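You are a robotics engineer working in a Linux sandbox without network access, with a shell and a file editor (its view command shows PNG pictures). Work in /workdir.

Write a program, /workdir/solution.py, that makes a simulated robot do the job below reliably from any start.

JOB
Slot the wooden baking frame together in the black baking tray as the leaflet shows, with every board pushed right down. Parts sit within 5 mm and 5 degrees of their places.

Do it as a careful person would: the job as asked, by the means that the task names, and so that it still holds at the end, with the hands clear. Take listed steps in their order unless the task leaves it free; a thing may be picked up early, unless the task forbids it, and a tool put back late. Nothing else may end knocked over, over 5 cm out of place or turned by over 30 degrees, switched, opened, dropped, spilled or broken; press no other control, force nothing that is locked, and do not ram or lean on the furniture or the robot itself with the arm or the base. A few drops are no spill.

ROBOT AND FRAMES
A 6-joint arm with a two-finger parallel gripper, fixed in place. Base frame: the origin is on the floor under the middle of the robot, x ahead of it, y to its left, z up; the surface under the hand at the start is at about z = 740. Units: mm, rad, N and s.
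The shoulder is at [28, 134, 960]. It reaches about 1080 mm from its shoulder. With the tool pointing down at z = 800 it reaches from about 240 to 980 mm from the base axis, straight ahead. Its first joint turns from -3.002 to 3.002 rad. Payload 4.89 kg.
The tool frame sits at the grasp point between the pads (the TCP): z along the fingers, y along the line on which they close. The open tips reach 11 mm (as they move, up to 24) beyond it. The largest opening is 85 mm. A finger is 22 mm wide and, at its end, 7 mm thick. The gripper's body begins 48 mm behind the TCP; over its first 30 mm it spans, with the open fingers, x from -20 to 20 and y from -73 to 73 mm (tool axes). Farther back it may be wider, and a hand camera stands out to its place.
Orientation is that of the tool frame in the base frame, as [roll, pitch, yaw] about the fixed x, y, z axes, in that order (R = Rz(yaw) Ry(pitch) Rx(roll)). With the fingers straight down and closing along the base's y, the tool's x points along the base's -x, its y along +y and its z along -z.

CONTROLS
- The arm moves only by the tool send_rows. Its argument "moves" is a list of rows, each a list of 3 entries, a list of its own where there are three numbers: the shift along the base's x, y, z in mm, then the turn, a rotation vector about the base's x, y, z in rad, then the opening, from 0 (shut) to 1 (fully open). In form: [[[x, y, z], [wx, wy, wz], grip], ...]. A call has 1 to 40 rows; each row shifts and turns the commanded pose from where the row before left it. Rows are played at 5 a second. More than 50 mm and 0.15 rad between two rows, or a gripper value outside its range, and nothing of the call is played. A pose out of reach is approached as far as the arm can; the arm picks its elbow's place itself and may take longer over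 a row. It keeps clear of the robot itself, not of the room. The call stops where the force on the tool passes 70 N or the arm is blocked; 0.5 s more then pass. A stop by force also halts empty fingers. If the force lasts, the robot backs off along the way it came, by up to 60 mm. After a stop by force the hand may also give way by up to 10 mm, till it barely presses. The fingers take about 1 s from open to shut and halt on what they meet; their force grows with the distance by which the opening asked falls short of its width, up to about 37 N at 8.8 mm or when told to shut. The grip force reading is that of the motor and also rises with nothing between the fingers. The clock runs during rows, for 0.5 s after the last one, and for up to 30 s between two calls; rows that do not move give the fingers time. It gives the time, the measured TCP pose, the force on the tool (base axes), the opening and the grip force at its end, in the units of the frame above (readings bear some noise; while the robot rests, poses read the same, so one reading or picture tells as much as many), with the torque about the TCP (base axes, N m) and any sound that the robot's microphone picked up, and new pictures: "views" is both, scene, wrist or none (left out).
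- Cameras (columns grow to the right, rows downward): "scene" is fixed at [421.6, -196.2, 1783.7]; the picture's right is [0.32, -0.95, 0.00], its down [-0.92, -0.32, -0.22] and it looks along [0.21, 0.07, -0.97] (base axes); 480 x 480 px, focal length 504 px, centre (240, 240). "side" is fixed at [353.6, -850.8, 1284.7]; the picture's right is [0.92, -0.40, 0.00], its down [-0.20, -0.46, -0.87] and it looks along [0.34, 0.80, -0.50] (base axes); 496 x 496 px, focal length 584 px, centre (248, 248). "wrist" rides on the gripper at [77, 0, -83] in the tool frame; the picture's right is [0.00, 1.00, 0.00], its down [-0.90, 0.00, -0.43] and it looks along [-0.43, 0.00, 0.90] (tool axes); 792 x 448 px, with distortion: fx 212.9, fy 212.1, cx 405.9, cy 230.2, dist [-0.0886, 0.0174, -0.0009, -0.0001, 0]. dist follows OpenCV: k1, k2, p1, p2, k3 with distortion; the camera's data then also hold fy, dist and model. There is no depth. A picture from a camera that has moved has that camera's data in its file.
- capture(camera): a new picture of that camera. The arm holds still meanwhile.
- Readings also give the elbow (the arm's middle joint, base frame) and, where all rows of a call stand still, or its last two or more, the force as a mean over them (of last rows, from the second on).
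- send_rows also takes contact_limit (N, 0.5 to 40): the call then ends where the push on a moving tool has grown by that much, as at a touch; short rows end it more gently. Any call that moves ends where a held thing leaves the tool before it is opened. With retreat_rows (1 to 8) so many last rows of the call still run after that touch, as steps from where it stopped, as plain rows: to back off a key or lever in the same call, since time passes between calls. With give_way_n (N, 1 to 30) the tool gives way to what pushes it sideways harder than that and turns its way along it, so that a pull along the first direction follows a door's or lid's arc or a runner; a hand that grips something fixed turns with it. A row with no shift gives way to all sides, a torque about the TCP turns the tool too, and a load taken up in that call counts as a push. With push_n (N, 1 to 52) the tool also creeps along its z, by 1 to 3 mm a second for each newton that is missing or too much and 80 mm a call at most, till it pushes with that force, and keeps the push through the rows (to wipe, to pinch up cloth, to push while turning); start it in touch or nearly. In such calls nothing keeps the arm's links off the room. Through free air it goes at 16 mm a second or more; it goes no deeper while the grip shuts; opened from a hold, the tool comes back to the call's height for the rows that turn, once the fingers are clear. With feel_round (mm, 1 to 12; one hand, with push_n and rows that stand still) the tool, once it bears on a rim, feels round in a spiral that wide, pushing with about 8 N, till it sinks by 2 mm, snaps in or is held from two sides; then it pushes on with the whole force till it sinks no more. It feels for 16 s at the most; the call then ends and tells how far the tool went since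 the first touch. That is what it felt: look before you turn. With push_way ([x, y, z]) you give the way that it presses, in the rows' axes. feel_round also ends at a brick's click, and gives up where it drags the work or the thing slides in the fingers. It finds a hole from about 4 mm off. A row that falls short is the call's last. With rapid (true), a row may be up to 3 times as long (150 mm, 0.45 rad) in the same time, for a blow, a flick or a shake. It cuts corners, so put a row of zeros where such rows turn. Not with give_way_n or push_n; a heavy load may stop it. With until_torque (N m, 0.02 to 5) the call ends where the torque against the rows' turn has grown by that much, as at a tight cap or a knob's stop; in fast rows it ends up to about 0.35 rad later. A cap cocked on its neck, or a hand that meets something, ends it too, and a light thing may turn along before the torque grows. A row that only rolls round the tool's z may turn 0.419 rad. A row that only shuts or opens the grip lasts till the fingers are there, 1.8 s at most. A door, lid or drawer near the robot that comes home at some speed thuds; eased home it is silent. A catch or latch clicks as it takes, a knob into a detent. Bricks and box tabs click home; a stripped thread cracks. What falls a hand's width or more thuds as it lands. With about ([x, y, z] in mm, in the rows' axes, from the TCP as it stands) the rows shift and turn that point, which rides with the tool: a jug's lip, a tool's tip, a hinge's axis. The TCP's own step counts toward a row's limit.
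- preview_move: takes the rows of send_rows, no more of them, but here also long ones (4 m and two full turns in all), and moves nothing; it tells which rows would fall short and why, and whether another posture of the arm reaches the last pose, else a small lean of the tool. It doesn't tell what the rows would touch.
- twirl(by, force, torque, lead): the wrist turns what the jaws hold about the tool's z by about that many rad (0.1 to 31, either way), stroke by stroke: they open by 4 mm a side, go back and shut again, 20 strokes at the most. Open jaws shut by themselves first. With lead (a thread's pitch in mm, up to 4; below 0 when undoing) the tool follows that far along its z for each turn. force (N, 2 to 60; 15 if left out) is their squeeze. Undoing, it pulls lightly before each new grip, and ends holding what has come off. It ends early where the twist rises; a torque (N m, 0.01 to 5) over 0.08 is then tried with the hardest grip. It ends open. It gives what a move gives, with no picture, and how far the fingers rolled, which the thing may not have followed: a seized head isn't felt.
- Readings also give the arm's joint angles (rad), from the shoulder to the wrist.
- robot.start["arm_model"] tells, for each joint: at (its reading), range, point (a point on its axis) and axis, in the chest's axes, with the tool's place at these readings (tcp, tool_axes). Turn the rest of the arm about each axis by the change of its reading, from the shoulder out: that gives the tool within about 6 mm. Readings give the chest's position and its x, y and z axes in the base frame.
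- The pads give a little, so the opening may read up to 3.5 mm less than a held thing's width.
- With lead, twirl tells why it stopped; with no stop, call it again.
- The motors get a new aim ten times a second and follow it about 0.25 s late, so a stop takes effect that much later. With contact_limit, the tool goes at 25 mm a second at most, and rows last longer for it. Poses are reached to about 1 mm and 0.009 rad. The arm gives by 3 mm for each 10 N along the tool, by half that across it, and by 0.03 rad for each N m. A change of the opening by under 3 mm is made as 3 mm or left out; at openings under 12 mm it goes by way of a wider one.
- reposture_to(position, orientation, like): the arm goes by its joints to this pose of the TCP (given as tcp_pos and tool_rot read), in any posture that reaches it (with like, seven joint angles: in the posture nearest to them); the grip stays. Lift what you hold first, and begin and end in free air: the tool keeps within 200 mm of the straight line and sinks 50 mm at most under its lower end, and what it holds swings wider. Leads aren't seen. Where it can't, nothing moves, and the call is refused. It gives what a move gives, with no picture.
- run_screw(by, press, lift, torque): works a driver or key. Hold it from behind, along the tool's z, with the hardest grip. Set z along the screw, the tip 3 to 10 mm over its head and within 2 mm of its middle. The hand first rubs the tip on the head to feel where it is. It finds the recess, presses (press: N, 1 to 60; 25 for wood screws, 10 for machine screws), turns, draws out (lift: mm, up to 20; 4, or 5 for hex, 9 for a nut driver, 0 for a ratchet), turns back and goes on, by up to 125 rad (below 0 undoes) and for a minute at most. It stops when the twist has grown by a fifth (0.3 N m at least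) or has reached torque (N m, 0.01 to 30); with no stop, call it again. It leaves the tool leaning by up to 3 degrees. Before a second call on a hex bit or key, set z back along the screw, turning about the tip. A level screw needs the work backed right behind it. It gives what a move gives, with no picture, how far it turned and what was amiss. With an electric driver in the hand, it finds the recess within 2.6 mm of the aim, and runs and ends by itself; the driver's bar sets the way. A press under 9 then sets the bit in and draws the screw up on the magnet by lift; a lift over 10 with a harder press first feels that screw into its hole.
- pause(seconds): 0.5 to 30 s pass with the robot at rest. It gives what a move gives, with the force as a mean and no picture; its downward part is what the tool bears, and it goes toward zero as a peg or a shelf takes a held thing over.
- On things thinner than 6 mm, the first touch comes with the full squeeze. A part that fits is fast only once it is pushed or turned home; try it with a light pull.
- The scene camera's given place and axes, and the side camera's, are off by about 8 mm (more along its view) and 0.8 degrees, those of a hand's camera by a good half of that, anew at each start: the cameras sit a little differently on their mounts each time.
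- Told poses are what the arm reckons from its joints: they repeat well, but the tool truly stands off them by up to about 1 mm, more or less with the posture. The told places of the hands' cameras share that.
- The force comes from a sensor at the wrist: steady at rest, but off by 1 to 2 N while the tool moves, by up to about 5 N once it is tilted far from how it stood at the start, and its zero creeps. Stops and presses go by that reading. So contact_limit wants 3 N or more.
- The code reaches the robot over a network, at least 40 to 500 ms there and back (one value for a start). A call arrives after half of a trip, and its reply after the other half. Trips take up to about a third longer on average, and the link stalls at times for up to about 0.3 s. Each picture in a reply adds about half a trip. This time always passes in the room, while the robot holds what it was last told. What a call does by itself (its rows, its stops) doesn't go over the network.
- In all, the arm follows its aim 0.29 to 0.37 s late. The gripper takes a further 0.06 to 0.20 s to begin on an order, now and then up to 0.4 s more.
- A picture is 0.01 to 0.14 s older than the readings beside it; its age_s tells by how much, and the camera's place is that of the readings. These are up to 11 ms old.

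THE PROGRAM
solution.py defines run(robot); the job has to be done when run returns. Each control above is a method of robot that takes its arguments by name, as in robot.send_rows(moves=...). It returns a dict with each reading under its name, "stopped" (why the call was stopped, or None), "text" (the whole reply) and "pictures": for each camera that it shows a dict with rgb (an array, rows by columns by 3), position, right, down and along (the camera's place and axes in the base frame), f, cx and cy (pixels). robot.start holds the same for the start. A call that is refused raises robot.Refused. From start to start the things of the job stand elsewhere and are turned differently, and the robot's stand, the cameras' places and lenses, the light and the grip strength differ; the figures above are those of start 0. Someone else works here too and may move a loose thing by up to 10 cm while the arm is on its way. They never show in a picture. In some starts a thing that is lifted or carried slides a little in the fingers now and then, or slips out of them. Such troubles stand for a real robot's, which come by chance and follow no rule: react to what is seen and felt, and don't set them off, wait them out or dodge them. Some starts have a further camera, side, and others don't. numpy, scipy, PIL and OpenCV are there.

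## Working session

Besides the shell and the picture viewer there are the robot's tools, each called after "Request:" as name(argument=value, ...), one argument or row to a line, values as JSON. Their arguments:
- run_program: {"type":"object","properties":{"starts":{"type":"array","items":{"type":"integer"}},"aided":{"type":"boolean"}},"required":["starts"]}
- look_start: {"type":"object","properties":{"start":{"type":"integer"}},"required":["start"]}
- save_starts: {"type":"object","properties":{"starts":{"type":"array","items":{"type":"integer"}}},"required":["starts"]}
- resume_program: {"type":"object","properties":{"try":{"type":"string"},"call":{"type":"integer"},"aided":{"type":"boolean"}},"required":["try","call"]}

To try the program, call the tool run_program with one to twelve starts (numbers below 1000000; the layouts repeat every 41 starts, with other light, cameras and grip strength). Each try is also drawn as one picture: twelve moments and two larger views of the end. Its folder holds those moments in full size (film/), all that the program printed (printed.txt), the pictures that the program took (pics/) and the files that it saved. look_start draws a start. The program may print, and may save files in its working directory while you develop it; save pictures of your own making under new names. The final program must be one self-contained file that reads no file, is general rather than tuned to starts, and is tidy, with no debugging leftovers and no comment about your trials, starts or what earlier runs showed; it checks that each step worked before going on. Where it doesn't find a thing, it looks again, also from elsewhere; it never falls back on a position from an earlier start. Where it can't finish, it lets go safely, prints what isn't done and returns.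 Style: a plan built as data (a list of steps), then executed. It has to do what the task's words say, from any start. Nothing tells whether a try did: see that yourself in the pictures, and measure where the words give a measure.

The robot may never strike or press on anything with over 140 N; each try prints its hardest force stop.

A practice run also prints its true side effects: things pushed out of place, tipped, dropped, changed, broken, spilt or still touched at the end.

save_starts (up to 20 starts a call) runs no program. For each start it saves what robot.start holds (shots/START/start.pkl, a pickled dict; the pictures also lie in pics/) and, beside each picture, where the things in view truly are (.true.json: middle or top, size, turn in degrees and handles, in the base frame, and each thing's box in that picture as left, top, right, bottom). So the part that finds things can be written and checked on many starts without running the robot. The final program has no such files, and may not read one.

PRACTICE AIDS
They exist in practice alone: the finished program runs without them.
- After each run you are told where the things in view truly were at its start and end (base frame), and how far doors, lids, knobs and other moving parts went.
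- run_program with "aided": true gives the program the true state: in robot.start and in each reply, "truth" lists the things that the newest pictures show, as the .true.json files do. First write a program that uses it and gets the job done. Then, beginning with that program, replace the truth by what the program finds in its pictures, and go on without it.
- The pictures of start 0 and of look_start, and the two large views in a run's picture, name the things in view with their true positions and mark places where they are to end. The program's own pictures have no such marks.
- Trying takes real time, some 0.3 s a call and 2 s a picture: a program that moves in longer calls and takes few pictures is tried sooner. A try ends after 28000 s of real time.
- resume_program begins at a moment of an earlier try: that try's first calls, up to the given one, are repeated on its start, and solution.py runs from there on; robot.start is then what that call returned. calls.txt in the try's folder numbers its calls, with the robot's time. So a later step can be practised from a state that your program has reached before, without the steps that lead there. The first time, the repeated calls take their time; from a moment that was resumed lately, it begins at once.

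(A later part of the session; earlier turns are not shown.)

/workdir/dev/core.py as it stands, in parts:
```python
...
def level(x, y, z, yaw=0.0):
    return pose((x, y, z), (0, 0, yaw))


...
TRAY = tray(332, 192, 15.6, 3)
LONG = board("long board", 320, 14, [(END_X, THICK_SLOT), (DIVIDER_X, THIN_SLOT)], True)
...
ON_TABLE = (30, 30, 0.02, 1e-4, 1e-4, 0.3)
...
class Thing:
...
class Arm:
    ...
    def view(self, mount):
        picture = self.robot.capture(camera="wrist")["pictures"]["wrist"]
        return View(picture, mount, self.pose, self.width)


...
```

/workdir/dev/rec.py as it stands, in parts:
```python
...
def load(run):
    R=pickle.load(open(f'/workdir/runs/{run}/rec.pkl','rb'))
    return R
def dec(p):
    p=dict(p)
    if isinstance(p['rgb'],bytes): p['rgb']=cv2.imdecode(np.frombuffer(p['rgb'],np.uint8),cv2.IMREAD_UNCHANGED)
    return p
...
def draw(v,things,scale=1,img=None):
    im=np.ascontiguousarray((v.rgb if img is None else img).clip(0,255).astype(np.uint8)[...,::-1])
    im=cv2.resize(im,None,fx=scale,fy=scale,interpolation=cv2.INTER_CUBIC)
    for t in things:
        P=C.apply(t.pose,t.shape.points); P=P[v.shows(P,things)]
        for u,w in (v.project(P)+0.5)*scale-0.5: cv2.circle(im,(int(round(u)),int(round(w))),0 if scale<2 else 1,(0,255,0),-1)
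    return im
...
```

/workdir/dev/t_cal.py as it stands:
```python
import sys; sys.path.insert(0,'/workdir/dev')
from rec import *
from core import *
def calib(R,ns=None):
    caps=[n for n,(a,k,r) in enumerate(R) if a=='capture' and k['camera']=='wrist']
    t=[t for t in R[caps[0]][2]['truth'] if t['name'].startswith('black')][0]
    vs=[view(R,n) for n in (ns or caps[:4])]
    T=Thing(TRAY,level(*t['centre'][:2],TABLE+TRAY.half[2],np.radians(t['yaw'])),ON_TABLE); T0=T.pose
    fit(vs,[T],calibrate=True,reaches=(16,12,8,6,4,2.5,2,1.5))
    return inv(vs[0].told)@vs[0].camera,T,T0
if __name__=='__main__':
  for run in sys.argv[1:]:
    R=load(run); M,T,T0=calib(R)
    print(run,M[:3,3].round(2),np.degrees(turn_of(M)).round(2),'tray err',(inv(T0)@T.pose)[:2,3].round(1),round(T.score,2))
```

View /workdir/dev/t.png

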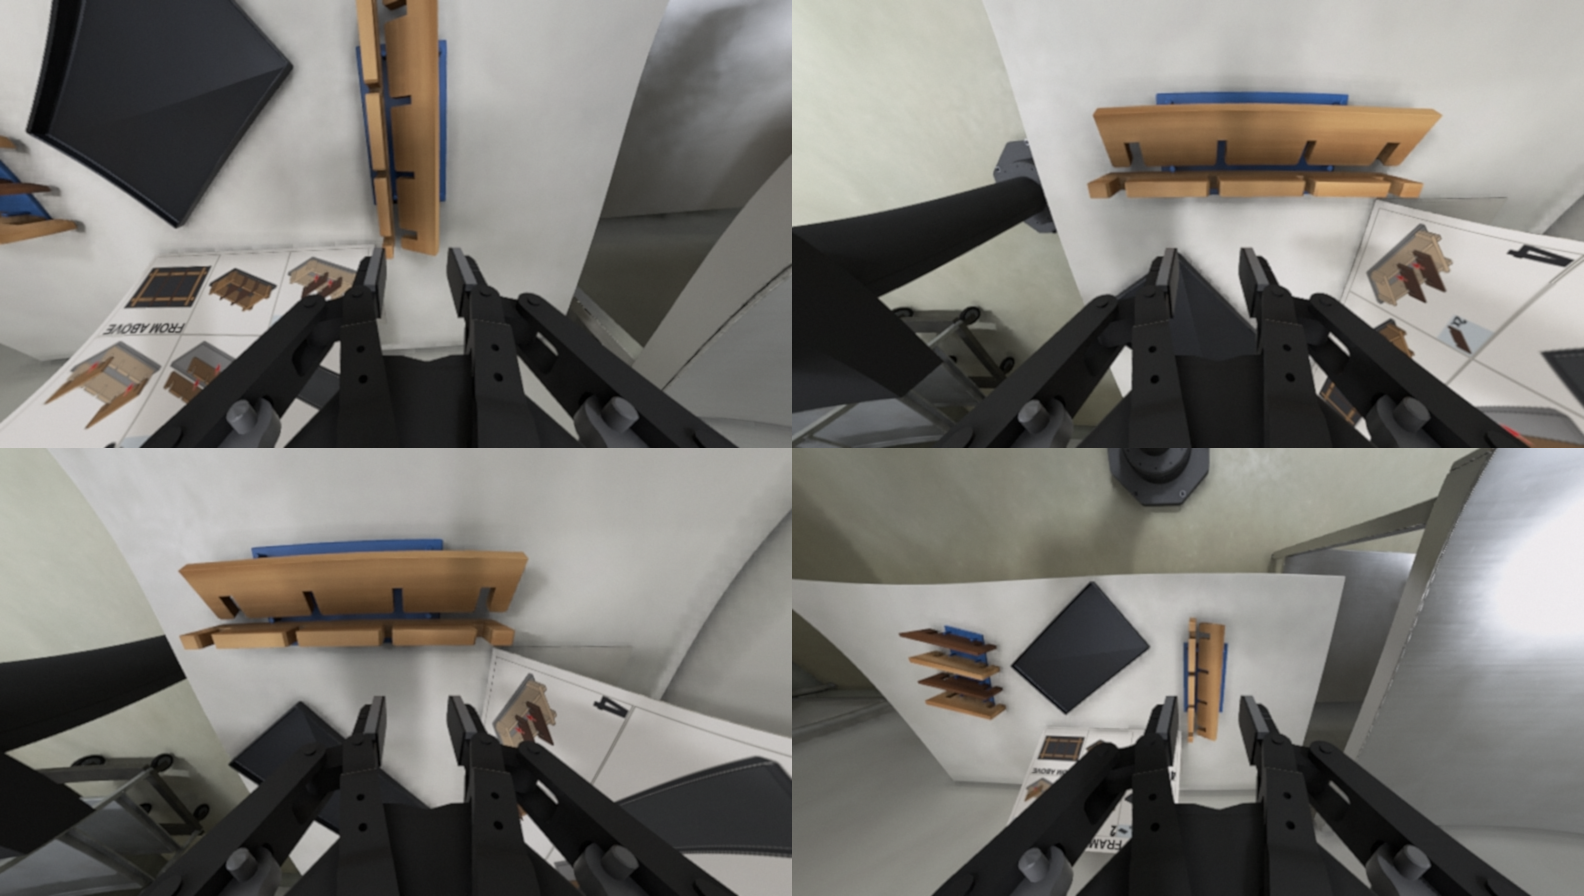

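```bash
cd /workdir; dev/lg 018_start25 slipped 0 52 165 | grep -v "capture wrist"; echo; echo =====27; dev/lg 018_start27 slipped 0 64 165 | grep -v "capture wrist"
```

```text
PRINT stand the first long board in the tray: the long board has slipped out of the fingers
== fetch ['long board']
  #23 t53 n5 d[70.0, -48.7, 62.3]  -> [865.1, 161.8, 959.9] F [-0.4, 0.4, -0.8] w 38.4  
     TRUTH long (784 143 775 y-8 t0) long (791 199 769 y-2 t90)
   sight_standing 2.3s l(783.7 141.3 774.8 y-8.44 p-0.01 r0.04)0.78
   maybe_fallen 12.4s l(789.7 196.4 769.0 y-2.02 p0.00 r90.00)0.97 l(771.4 197.9 782.6 y-2.01 p0.00 r60.00)0.97 l(763.2 189.5 811.0 y-2.32 p0.00 r90.00)0.97 l(802.8 
  #25 t72 n15 d[-138.2, -40.6, -60.0]  -> [727.3, 121.8, 900.4] F [-0.1, -0.2, -0.2] w 38.4  
  #27 t74 n5 d[119.9, -4.2, 0.0]  -> [847.2, 117.2, 899.8] F [-0.4, -0.5, -0.9] w 38.4  
   sight_fallen 2.3s l(790.2 197.2 769.2 y-1.97 p0.05 r89.43)0.83
== stand_up ['long board']
  #29 t81 n15 d[-146.1, 73.8, 250.0]  -> [701.2, 190.2, 1150.1] F [0.0, 0.0, -0.7] w 38.4  
   patch (803.9 269.1 747.0 y-30.00 p0.00 r90.00) 150.0 1
== lay_flat ['long board', '']
== pinch ['long board', '']
  #31 t88 n17 d[238.0, -29.5, -321.2]  -> [938.4, 160.3, 828.9] F [-0.6, -0.2, 0.4] w 28.5  
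  #32 t89 n1 d[0.0, 0.0, 0.0]  -> [938.5, 160.4, 829.1] F [-0.6, -0.1, 0.4] w 28.5  
  #34 t94 n11 d[0.4, 10.2, -39.7] cl6 -> [939.1, 171.3, 791.8] F [1.0, -1.9, 5.2] w 28.5  
  #35 t96 n4 d[0.0, 0.0, 0.0]  -> [939.0, 171.8, 791.7] F [-0.1, -1.0, 4.5] w 20.8  
  #36 t97 n4 d[0.0, 0.0, 25.0]  -> [938.8, 171.6, 814.2] F [-0.2, 0.2, -1.2] w 20.5  
  #37 t104 n40 d[-253.0, 179.7, 80.9]  -> [701.2, 269.2, 895.7] F [-0.7, -0.5, -0.2] w 0.0 STOP in row 28: the held thing left the tool; the commanded pose is now  [
  #38 t106 n4 d[0.0, 0.0, 0.0]  -> [701.3, 269.0, 895.8] F [-0.5, -0.5, -0.1] w 28.8  
  #39 t108 n7 d[-0.1, 0.3, 41.0]  -> [701.4, 269.0, 936.8] F [-0.3, -0.2, -0.4] w 28.8  
PRINT stand the first long board in the tray: the long board has slipped out of the fingers
== fetch ['long board']
  #40 t112 n15 d[83.9, 210.9, 23.3]  -> [785.4, 480.8, 959.5] F [-0.6, -0.5, 0.0] w 38.1  
     TRUTH long (708 402 749 y-80 t90)
   sight_standing 1.4s
   maybe_fallen 8.3s l(707.4 400.9 747.0 y-80.26 p0.00 r90.00)0.97 l(718.0 378.7 768.6 y-80.32 p0.00 r30.00)0.97 l(712.7 384.2 760.6 y-81.73 p0.00 r60.00)0.97 l(710.
  #42 t126 n11 d[8.4, -125.6, -60.0]  -> [793.9, 355.2, 899.4] F [0.0, 0.5, 0.1] w 38.1  
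  #44 t128 n5 d[-20.3, 118.3, 0.0]  -> [773.4, 473.8, 899.6] F [0.1, -0.5, -0.2] w 38.1  
   sight_fallen 2.1s l(707.7 400.9 749.4 y-80.52 p1.30 r88.70)0.90
== stand_up ['long board']
  #46 t134 n13 d[-72.2, -282.0, 250.0]  -> [701.3, 191.3, 1149.6] F [-0.5, -0.3, 0.1] w 38.1  
PRINT stand the first long board in the tray: there is no bare patch of table
== fetch ['long board']
  #48 t140 n15 d[19.5, 133.9, -190.0]  -> [721.0, 326.1, 959.7] F [-0.4, -0.4, 0.6] w 38.1  
   sight_standing 1.0s
   maybe_fallen 6.7s l(708.8 399.7 747.0 y-80.24 p0.00 r90.00)0.97 l(703.3 414.6 760.6 y-80.00 p0.00 r60.00)0.97 l(701.5 417.6 782.6 y-79.90 p0.00 r60.00)0.97 l(705.
  #50 t152 n15 d[74.5, 28.6, -60.0]  -> [795.1, 355.5, 899.9] F [-0.8, -0.5, 0.3] w 38.1  
  #52 t155 n5 d[-20.3, 118.3, 0.0]  -> [774.7, 473.4, 900.1] F [-0.5, -0.7, -0.1] w 38.1  
   sight_fallen 1.6s l(707.7 400.9 749.3 y-80.49 p-1.32 r-88.63)0.96
== stand_up ['long board']

=====27
PRINT stand the first long board in the tray: the long board has slipped out of the fingers
== fetch ['long board']
  #25 t57 n5 d[78.2, -24.1, 59.8]  -> [808.5, 217.7, 960.0] F [0.0, -0.3, 0.0] w 38.4  
     TRUTH long (730 208 773 y5 t37) long (734 180 775 y5 t4)
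   sight_standing 1.2s l(735.5 177.7 773.9 y4.42 p0.01 r0.05)0.62
   maybe_fallen 7.8s l(737.3 204.8 760.6 y7.69 p0.00 r60.00)0.97 l(724.6 200.3 782.6 y8.18 p0.00 r60.00)0.97 l(730.5 207.2 768.6 y5.39 p0.00 r30.00)0.96 l(714.2 205.
  #27 t71 n15 d[-120.9, -97.1, -60.0]  -> [687.5, 121.1, 900.6] F [0.4, 0.0, 0.5] w 38.4  
     TRUTH long (730 207 772 y5 t43) long (734 178 776 y5 t12)
  #29 t74 n5 d[118.9, 16.1, 0.0]  -> [806.7, 137.6, 900.0] F [-0.3, -0.2, 0.0] w 38.4  
   sight_fallen 2.2s None
  #31 t81 n17 d[-71.6, 41.1, -67.1]  -> [734.5, 178.0, 833.0] F [0.3, -0.3, 0.7] w 38.4  
  #35 t87 n11 d[0.0, -0.0, -41.0] cl6 -> [737.0, 172.2, 817.6] F [0.3, -0.2, -0.1] w 38.4 STOP in row 6: 
  #36 t89 n3 d[-0.2, -0.4, 15.3]  -> [736.8, 171.5, 832.3] F [0.6, -0.3, -0.3] w 38.4  
PRINT stand the first long board in the tray: the fingers met something above the long board
== fetch ['long board']
  #37 t91 n7 d[76.8, 5.8, 127.1]  -> [813.2, 177.3, 959.5] F [0.1, -0.6, 0.1] w 38.4  
     TRUTH dryin(732 211 751 y4 t0) long (730 204 772 y4 t43) long (734 175 776 y4 t12)
   sight_standing 1.2s
   maybe_fallen 4.2s l(753.0 193.8 760.6 y3.74 p0.00 r60.00)0.97 l(736.7 190.8 782.6 y3.54 p0.00 r60.00)0.97 l(753.7 193.8 769.0 y4.17 p0.00 r90.00)0.97 l(724.2 185.
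  #39 t101 n15 d[-5.7, 97.0, -60.0]  -> [807.6, 274.6, 899.6] F [0.2, -0.9, 0.4] w 38.4  
  #41 t104 n5 d[-119.7, -7.8, 0.0]  -> [687.6, 266.3, 900.1] F [1.1, -0.3, 0.3] w 38.4  
   sight_fallen 1.9s l(735.8 175.2 775.8 y4.29 p-0.08 r11.75)0.59
  #43 t111 n17 d[48.6, -103.4, -66.4]  -> [736.2, 163.2, 833.5] F [0.6, -0.4, 0.0] w 38.4  
  #48 t119 n11 d[-0.7, 8.4, -40.1] cl6 -> [736.6, 167.2, 811.5] F [0.2, -0.5, -0.1] w 38.4 STOP in row 8: 
  #49 t121 n5 d[0.5, -4.8, 21.9]  -> [737.0, 162.5, 833.8] F [0.4, -0.3, -0.8] w 38.4  
PRINT stand the first long board in the tray: the fingers met something above the long board
== fetch ['long board']
  #50 t123 n7 d[75.8, 17.7, 126.6]  -> [812.5, 180.0, 959.4] F [0.2, -0.4, -0.6] w 38.4  
     TRUTH dryin(732 209 751 y4 t0) long (730 202 772 y4 t43) long (734 173 776 y4 t12)
   sight_standing 1.1s l(752.3 168.2 773.2 y4.23 p0.00 r-0.09)0.62
   maybe_fallen 7.8s l(718.8 185.6 811.0 y5.60 p0.00 r90.00)0.97 l(726.0 199.1 782.6 y0.39 p0.00 r60.00)0.96 l(734.4 197.3 768.6 y4.03 p0.00 r30.00)0.96 l(741.9 203.
  #52 t137 n15 d[-146.4, -77.0, -60.0]  -> [666.9, 103.2, 899.8] F [0.8, -0.6, 0.2] w 38.4  
  #54 t140 n5 d[119.4, 11.7, 0.0]  -> [786.0, 114.2, 899.3] F [0.1, -0.1, -0.2] w 38.4  
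   sight_fallen 2.0s l(731.7 201.7 772.0 y4.22 p0.06 r42.43)0.85
== stand_up ['long board']
  #56 t146 n15 d[-225.4, 97.0, 250.0]  -> [560.1, 211.7, 1149.4] F [0.5, -0.3, -0.1] w 38.4  
   patch (631.6 369.8 747.0 y45.00 p0.00 r90.00) 45.0 -1
== lay_flat ['long board', '']
== pinch ['long board', '']
  #58 t154 n18 d[21.0, -12.7, -305.2]  -> [581.7, 199.0, 844.2] F [0.2, -0.6, 1.7] w 28.3  
  #59 t155 n1 d[0.0, 0.0, 0.0]  -> [581.8, 199.0, 844.4] F [0.2, -0.5, 1.5] w 28.3  
  #60 t158 n11 d[1.0, -12.3, -39.1] cl6 -> [582.7, 187.7, 812.0] F [0.4, 0.0, 2.1] w 28.3 STOP in row 10: 
  #61 t160 n6 d[-1.1, 11.4, 32.8]  -> [581.1, 199.6, 844.5] F [0.7, -0.4, 0.4] w 28.3  
PRINT stand the first long board in the tray: the fingers met something above the long board
== fetch ['long board']
  #62 t165 n18 d[237.2, -8.4, 115.2]  -> [818.0, 191.1, 959.2] F [-0.2, -0.3, 0.0] w 38.4  
     TRUTH long (731 202 772 y4 t43)
   sight_standing 1.5s l(735.9 167.4 774.8 y4.24 p0.00 r-0.02)0.66
   maybe_fallen 7.2s l(738.8 197.7 760.6 y5.88 p0.00 r60.00)0.97 l(737.3 190.3 782.6 y3.57 p0.00 r60.00)0.97 l(714.3 186.8 811.0 y2.52 p0.00 r90.00)0.97 l(731.2 197.
  #64 t178 n15 d[-131.7, -75.7, -60.0]  -> [686.1, 114.8, 899.5] F [1.0, -0.2, 0.1] w 38.4  
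  #66 t181 n5 d[119.4, 12.3, 0.0]  -> [805.2, 127.9, 899.4] F [0.2, -0.2, 0.0] w 38.4  
```

```bash
cd /workdir; ls runs | cut -d_ -f1 | uniq -c | tr '\n' ' '; for f in runs/00[5-9]*/log.txt runs/01[0-5]*/log.txt; do if grep -q "left the tool" $f; then echo "$f"; grep -A12 "left the tool" $f | grep -E "left the tool|TRUTH|PRINT" | cut -c1-210 | sed 's/STOP in row \([0-9]*\): the held thing.*/STOP \1/'; fi; done 2>/dev/null
```

```text
      1 002       1 004       1 005       1 007       1 008       4 009       1 010       4 011       6 012       6 013      10 014      12 015       3 016       3 017       6 018 runs/012_start1/log.txt
  #43 t78 n8 d[-79.0, -98.2, 76.5]  -> [735.5, 18.2, 883.4] F [0.2, -0.3, -0.6] w 0.0 STOP 5
PRINT stand the second long board in the tray: the arm was stopped on its way (stopped in row 5: the held thing left the tool; the commanded pose is now the measured one)
     TRUTH long (766 52 775 y0 t0)
PRINT slip
runs/013_start1/log.txt
  #96 t174 n20 d[163.6, 335.2, 77.2]  -> [689.7, -439.8, 894.7] F [-0.8, -0.3, -0.3] w 0.0 STOP 6
PRINT slot in the second end board: the arm was stopped on its way (stopped in row 6: the held thing left the tool; the commanded pose is now the measured one)
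     TRUTH dryin(705 -483 751 y-127 t0) end b(656 -455 769 y-124 t90) thin (628 -426 775 y-125 t0) thin (731 -502 775 y-127 t0)
runs/014_start9/log.txt
  #40 t74 n13 d[-19.0, -173.4, 77.3]  -> [712.4, 167.1, 893.7] F [-0.1, 0.2, 0.0] w 0.0 STOP 5
PRINT stand the second long board in the tray: the arm was stopped on its way (stopped in row 5: the held thing left the tool; the commanded pose is now the measured one)
     TRUTH long (711 180 775 y-8 t0)
  #134 t231 n21 d[-106.1, 399.2, 76.8]  -> [764.6, -414.2, 893.7] F [0.1, -0.8, -0.1] w 0.0 STOP 6
PRINT slot in the first divider: the arm was stopped on its way (stopped in row 6: the held thing left the tool; the commanded pose is now the measured one)
     TRUTH dryin(742 -438 751 y-104 t0) thin (737 -454 766 y-83 t90)
runs/015_start17/log.txt
  #41 t99 n19 d[-16.6, -335.2, 77.1]  -> [775.3, 138.3, 893.9] F [0.0, 0.6, -0.9] w 0.0 STOP 5
PRINT stand the second long board in the tray: the arm was stopped on its way (stopped in row 5: the held thing left the tool; the commanded pose is now the measured one)
     TRUTH dryin(781 176 751 y-8 t0) long (778 145 775 y-8 t0)
runs/015_start19/log.txt
  #127 t234 n19 d[87.5, 310.0, 76.7]  -> [645.8, -336.4, 894.3] F [0.1, -0.4, 0.5] w 0.0 STOP 6
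PRINT slot in the second divider: the arm was stopped on its way (stopped in row 6: the held thing left the tool; the commanded pose is now the measured one)
     TRUTH thin (568 -340 744 y-68 t90)
PRINT fell
runs/015_start21/log.txt
  #103 t204 n15 d[63.4, 238.2, 76.9]  -> [762.3, -472.2, 893.9] F [-0.2, 0.8, -0.3] w 0.0 STOP 5
PRINT slot in the first divider: the arm was stopped on its way (stopped in row 5: the held thing left the tool; the commanded pose is now the measured one)
     TRUTH thin (743 -480 766 y-78 t90)
```

```bash
cd /workdir; grep -A8 -m1 "== pinch" runs/017_start0/log.txt | cut -c1-150; grep -A8 -m1 "== pinch" runs/018_start25/log.txt | cut -c1-150; for s in 28 29; do grep -E "TRUTH|==|PRINT|patch|sight_fallen" runs/018_start$s/log.txt | cut -c1-140 | sed -n '4,60p'; echo; done; python3 - <<'E'
import sys,re; sys.path.insert(0,'dev')
from rec import *
from core import *
R=load('018_start24')
im=dec(R[31][2]['pictures']['wrist'])['rgb'][...,::-1]; im2=dec(R[25][2]['pictures']['wrist'])['rgb'][...,::-1]
g=lambda im:(255*(im[235:375,300:530]/255.)**.55).astype(np.uint8)
cv2.imwrite('dev/t.png',cv2.resize(g(im2),None,fx=4,fy=4,interpolation=cv2.INTER_CUBIC))
E
```

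```text
== pinch ['end board', '']
  #72 t187 n23 d[162.5, -691.5, -336.5]  -> [781.0, -449.6, 811.9] F [-0.3, 0.9, 0.3] w 29.9  
  #73 t189 n1 d[0.0, 0.0, 0.0]  -> [781.1, -449.6, 812.0] F [-0.3, 0.8, 0.3] w 29.9  
  #74 t190 n2 d[0.0, -0.7, 1.5]  -> [780.8, -449.6, 813.1] F [0.0, 0.3, -0.1] w 29.9  
  #75 t192 n2 d[0.0, -0.7, 0.0]  -> [781.2, -450.5, 813.1] F [0.3, 0.7, 0.4] w 29.9  
  #76 t195 n11 d[-4.8, 0.5, -40.7] {'contact_limit': 6} -> [776.6, -450.1, 775.2] F [-0.3, 0.0, 3.3] w 29.9  
  #77 t197 n4 d[0.0, 0.0, 0.0]  -> [776.9, -450.2, 774.8] F [0.2, 0.4, 3.2] w 22.4  
  #78 t199 n4 d[0.0, 0.0, 25.0]  -> [776.0, -450.0, 797.9] F [0.3, 0.6, -1.3] w 22.4  
  #79 t208 n40 d[-38.9, 887.9, 10.2]  -> [736.7, 437.9, 807.9] F [-0.1, -0.2, -0.5] w 22.4  
== pinch ['long board', '']
  #31 t88 n17 d[238.0, -29.5, -321.2]  -> [938.4, 160.3, 828.9] F [-0.6, -0.2, 0.4] w 28.5  
  #32 t89 n1 d[0.0, 0.0, 0.0]  -> [938.5, 160.4, 829.1] F [-0.6, -0.1, 0.4] w 28.5  
  #33 t90 n2 d[0.0, 1.2, 0.0]  -> [938.6, 162.1, 829.0] F [-0.6, -0.6, 0.3] w 28.5  
  #34 t94 n11 d[0.4, 10.2, -39.7] {'contact_limit': 6} -> [939.1, 171.3, 791.8] F [1.0, -1.9, 5.2] w 28.5  
  #35 t96 n4 d[0.0, 0.0, 0.0]  -> [939.0, 171.8, 791.7] F [-0.1, -1.0, 4.5] w 20.8  
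  #36 t97 n4 d[0.0, 0.0, 25.0]  -> [938.8, 171.6, 814.2] F [-0.2, 0.2, -1.2] w 20.5  
  #37 t104 n40 d[-253.0, 179.7, 80.9]  -> [701.2, 269.2, 895.7] F [-0.7, -0.5, -0.2] w 0.0 STOP in row 28: the held thing left the tool; the commanded
  #38 t106 n4 d[0.0, 0.0, 0.0]  -> [701.3, 269.0, 895.8] F [-0.5, -0.5, -0.1] w 28.8  
== fetch ['long board']
PRINT stand the first long board in the tray: the long board has slipped out of the fingers
== fetch ['long board']
     TRUTH dryin(633 122 751 y-14 t0) long (634 127 769 y-15 t90)
   sight_fallen 2.1s l(633.9 126.1 768.7 y-14.83 p-0.10 r-87.76)0.75
== stand_up ['long board']
   patch (652.2 304.9 747.0 y30.00 p0.00 r90.00) -150.0 1
== lay_flat ['long board', '']
== pinch ['long board', '']
== lower ['']
     TRUTH long (625 91 775 y-15 t0) long (650 303 747 y-150 t90)
== pinch ['long board', '']
== lower ['']
     TRUTH long (651 303 769 y-149 t0)
== put_down ['long board']
     TRUTH long (617 -227 867 y145 t0)
     TRUTH long (643 -244 793 y145 t0)
     TRUTH long (643 -243 773 y145 t0)
PRINT recovered

== fetch ['long board']
== put_down ['long board']
     TRUTH long (642 -251 878 y82 t0)
     TRUTH long (645 -219 793 y82 t0)
PRINT stand the first long board in the tray: the long board does not go right down
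== put_down ['long board']
     TRUTH long (642 -254 878 y82 t1)
     TRUTH long (645 -218 792 y82 t1)
PRINT stand the first long board in the tray: the long board does not go right down
== put_down ['long board']
     TRUTH long (641 -254 878 y82 t2)
     TRUTH long (645 -223 791 y82 t2)
PRINT stand the first long board in the tray: the long board does not go right down
== set_aside []
     TRUTH long (642 60 1133 y0 t2)
   patch (714.6 265.0 747.0 y-45.00 p0.00 r90.00) 135.0 1
== lower ['']
     TRUTH long (715 268 769 y-45 t0)
== fetch ['long board']
PRINT stand the first long board in the tray: the long board is not under the hand
== fetch ['long board']
== put_down ['long board']
     TRUTH long (652 -177 870 y-98 t1)
     TRUTH long (645 -215 794 y-98 t0)
     TRUTH long (645 -216 773 y-98 t0)
== fetch ['long board']
PRINT stand the second long board in the tray: the long board has slipped out of the fingers
== fetch ['long board']
     TRUTH long (729 20 775 y-6 t0)
   sight_fallen 1.6s l(729.9 19.4 773.3 y-5.77 p-0.26 r-0.50)0.90
== stand_up ['long board']
   patch (746.6 297.0 747.0 y15.00 p0.00 r90.00) -165.0 1
== lay_flat ['long board', '']
== pinch ['long board', '']
PRINT stand the second long board in the tray: the fingers met something above the long board
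== fetch ['long board']
     TRUTH dryin(724 53 751 y-5 t0) long (729 22 775 y-5 t0)
   sight_fallen 1.7s l(730.3 21.4 773.3 y-4.73 p0.01 r0.02)0.86
== stand_up ['long board']
   patch (746.6 313.0 747.0 y15.00 p0.00 r90.00) -165.0 1
== lay_flat ['long board', '']
== pinch ['long board', '']
PRINT stand the second long board in the tray: the fingers met something above the long board
== fetch ['long board']
     TRUTH long (729 20 775 y-4 t0)
   sight_fallen 1.2s l(730.1 19.9 775.2 y-3.96 p-0.14 r0.23)0.84
== put_down ['long board']
     TRUTH long (761 -268 877 y82 t0)
     TRUTH long (764 -233 793 y82 t0)
     TRUTH long (763 -234 773 y82 t0)
PRINT recovered
```

View /workdir/dev/t.png

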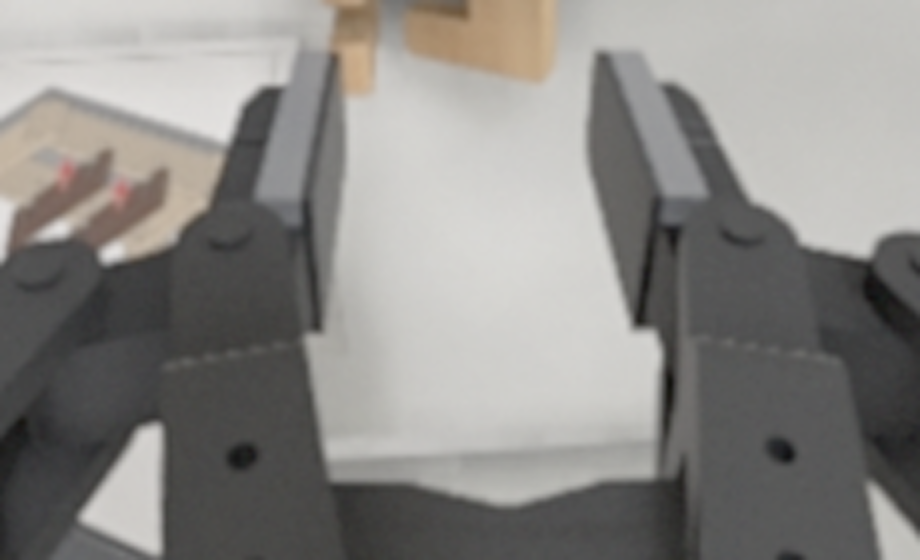

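```bash
cd /workdir; grep -v " n2 d" runs/018_start29/log.txt | grep -E "mount|held|tray|grasped|TRUTH|sight_|capture|PRINT" | head -64 | cut -c1-170 | awk '/capture/{printf "%s ",$1; next}{print}'
```

```text
#2      TRUTH black(705 -224 748 y-98 t0) end b(643 -520 775 y-91 t0) end b(771 -522 775 y-91 t0) long (721 20 775 y-6 t0) long (728 84 775 y-6 t0) thin (579 -519 775 y-91 t
#4      TRUTH bakin(1050 -218 873 y-81 t0) dryin(675 -520 751 y-91 t0) dryin(725 52 751 y-6 t0)
#6 #8 #10    mount [ 2.12  2.73 -6.79] [ 0.05  0.46 -0.17] tray (706.4 -223.7 747.8 y81.94 p-0.00 r0.00) 1.0 scene [16. -0. -0.]
#12    sight_standing 0.9s l(722.6 19.8 773.1 y-6.16 p-0.01 r0.21)0.66 l(729.5 84.0 773.8 y-6.30 p-0.01 r0.00)0.65
#14    grasped (729.2 83.7 773.7 y-6.18 p0.01 r-0.04)
#21      TRUTH long (642 -251 878 y82 t0)
   held (-0.2 -1.4 1.2 y-0.05 p-0.00 r-0.01) 0.65
   tray (706.0 -226.7 747.8 y81.92 p-0.00 r0.00) 0.82 
#23      TRUTH long (645 -219 793 y82 t0)
   held (-0.1 -1.1 1.3 y0.04 p-0.00 r0.01) 0.77
PRINT stand the first long board in the tray: the long board does not go right down
#30      TRUTH long (642 -254 878 y82 t1)
   held (0.1 -1.9 2.9 y-0.06 p-0.00 r-0.00) 0.67
   tray (705.8 -227.3 747.8 y81.95 p-0.00 r0.00) 0.81 
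#32      TRUTH long (645 -218 792 y82 t1)
   held (0.1 -1.3 3.3 y0.01 p-0.00 r0.01) 0.87
PRINT stand the first long board in the tray: the long board does not go right down
#40      TRUTH long (641 -254 878 y82 t2)
   held (0.7 -1.5 3.3 y-0.08 p-0.00 r0.00) 0.71
   tray (705.8 -227.8 747.8 y81.93 p-0.00 r0.00) 0.73 
#42      TRUTH long (645 -223 791 y82 t2)
   held (0.4 -1.6 3.2 y-0.05 p-0.00 r0.01) 0.82
PRINT stand the first long board in the tray: the long board does not go right down
#51      TRUTH long (642 60 1133 y0 t2)
#58      TRUTH long (715 268 769 y-45 t0)
   tray (706.7 -223.8 747.8 y81.93 p-0.00 r-0.00) 1.0 
#60    sight_standing 0.4s l(713.8 269.7 775.3 y-45.17 p0.00 r0.02)0.79
#62 PRINT stand the first long board in the tray: the long board is not under the hand
#64    sight_standing 0.4s l(713.7 270.2 776.3 y-45.20 p0.00 r0.01)0.72
#66    grasped (718.3 266.0 776.1 y-45.37 p0.00 r0.02)
#73      TRUTH long (652 -177 870 y-98 t1)
   held (-3.1 1.6 -7.6 y-0.02 p-0.00 r-0.03) 0.68
   tray (706.5 -224.1 747.8 y81.96 p-0.00 r-0.00) 1.0 
#75      TRUTH long (645 -215 794 y-98 t0)
   held (-4.8 1.7 -7.7 y-0.07 p0.00 r-0.00) 0.77
#84      TRUTH long (645 -216 773 y-98 t0)
   tray (706.6 -224.0 747.8 y81.98 p-0.00 r-0.00) 1.0 l(-0.7 0.4 -0.1 y0.33 p-0.00 r0.14)0.74
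#86    sight_standing 0.5s l(722.8 20.0 774.0 y-6.22 p-0.01 r0.02)0.84
#88    grasped (723.1 20.2 773.9 y-6.20 p0.01 r-0.02)
PRINT stand the second long board in the tray: the long board has slipped out of the fingers
```

```bash
cd /workdir; python3 - <<'E'
import sys,re; sys.path.insert(0,'dev')
from rec import *
from core import *
from t_cal import calib
R=load('018_start29'); M,T,T0=calib(R)
v=view(R,21,M); t=Thing(TRAY,level(706.4,-223.7,747.8,np.radians(81.94)),ON_TABLE)
a=draw(v,[t],2)[:560,300:1300]
v=view(R,60,M); b=draw(v,[Thing(LONG,level(713.8,269.7,775.3,np.radians(-45.17)))],2)[:560,500:1100]
cv2.imwrite('dev/t.png',np.hstack([a,b]))
E
```

```text
(no output)
```

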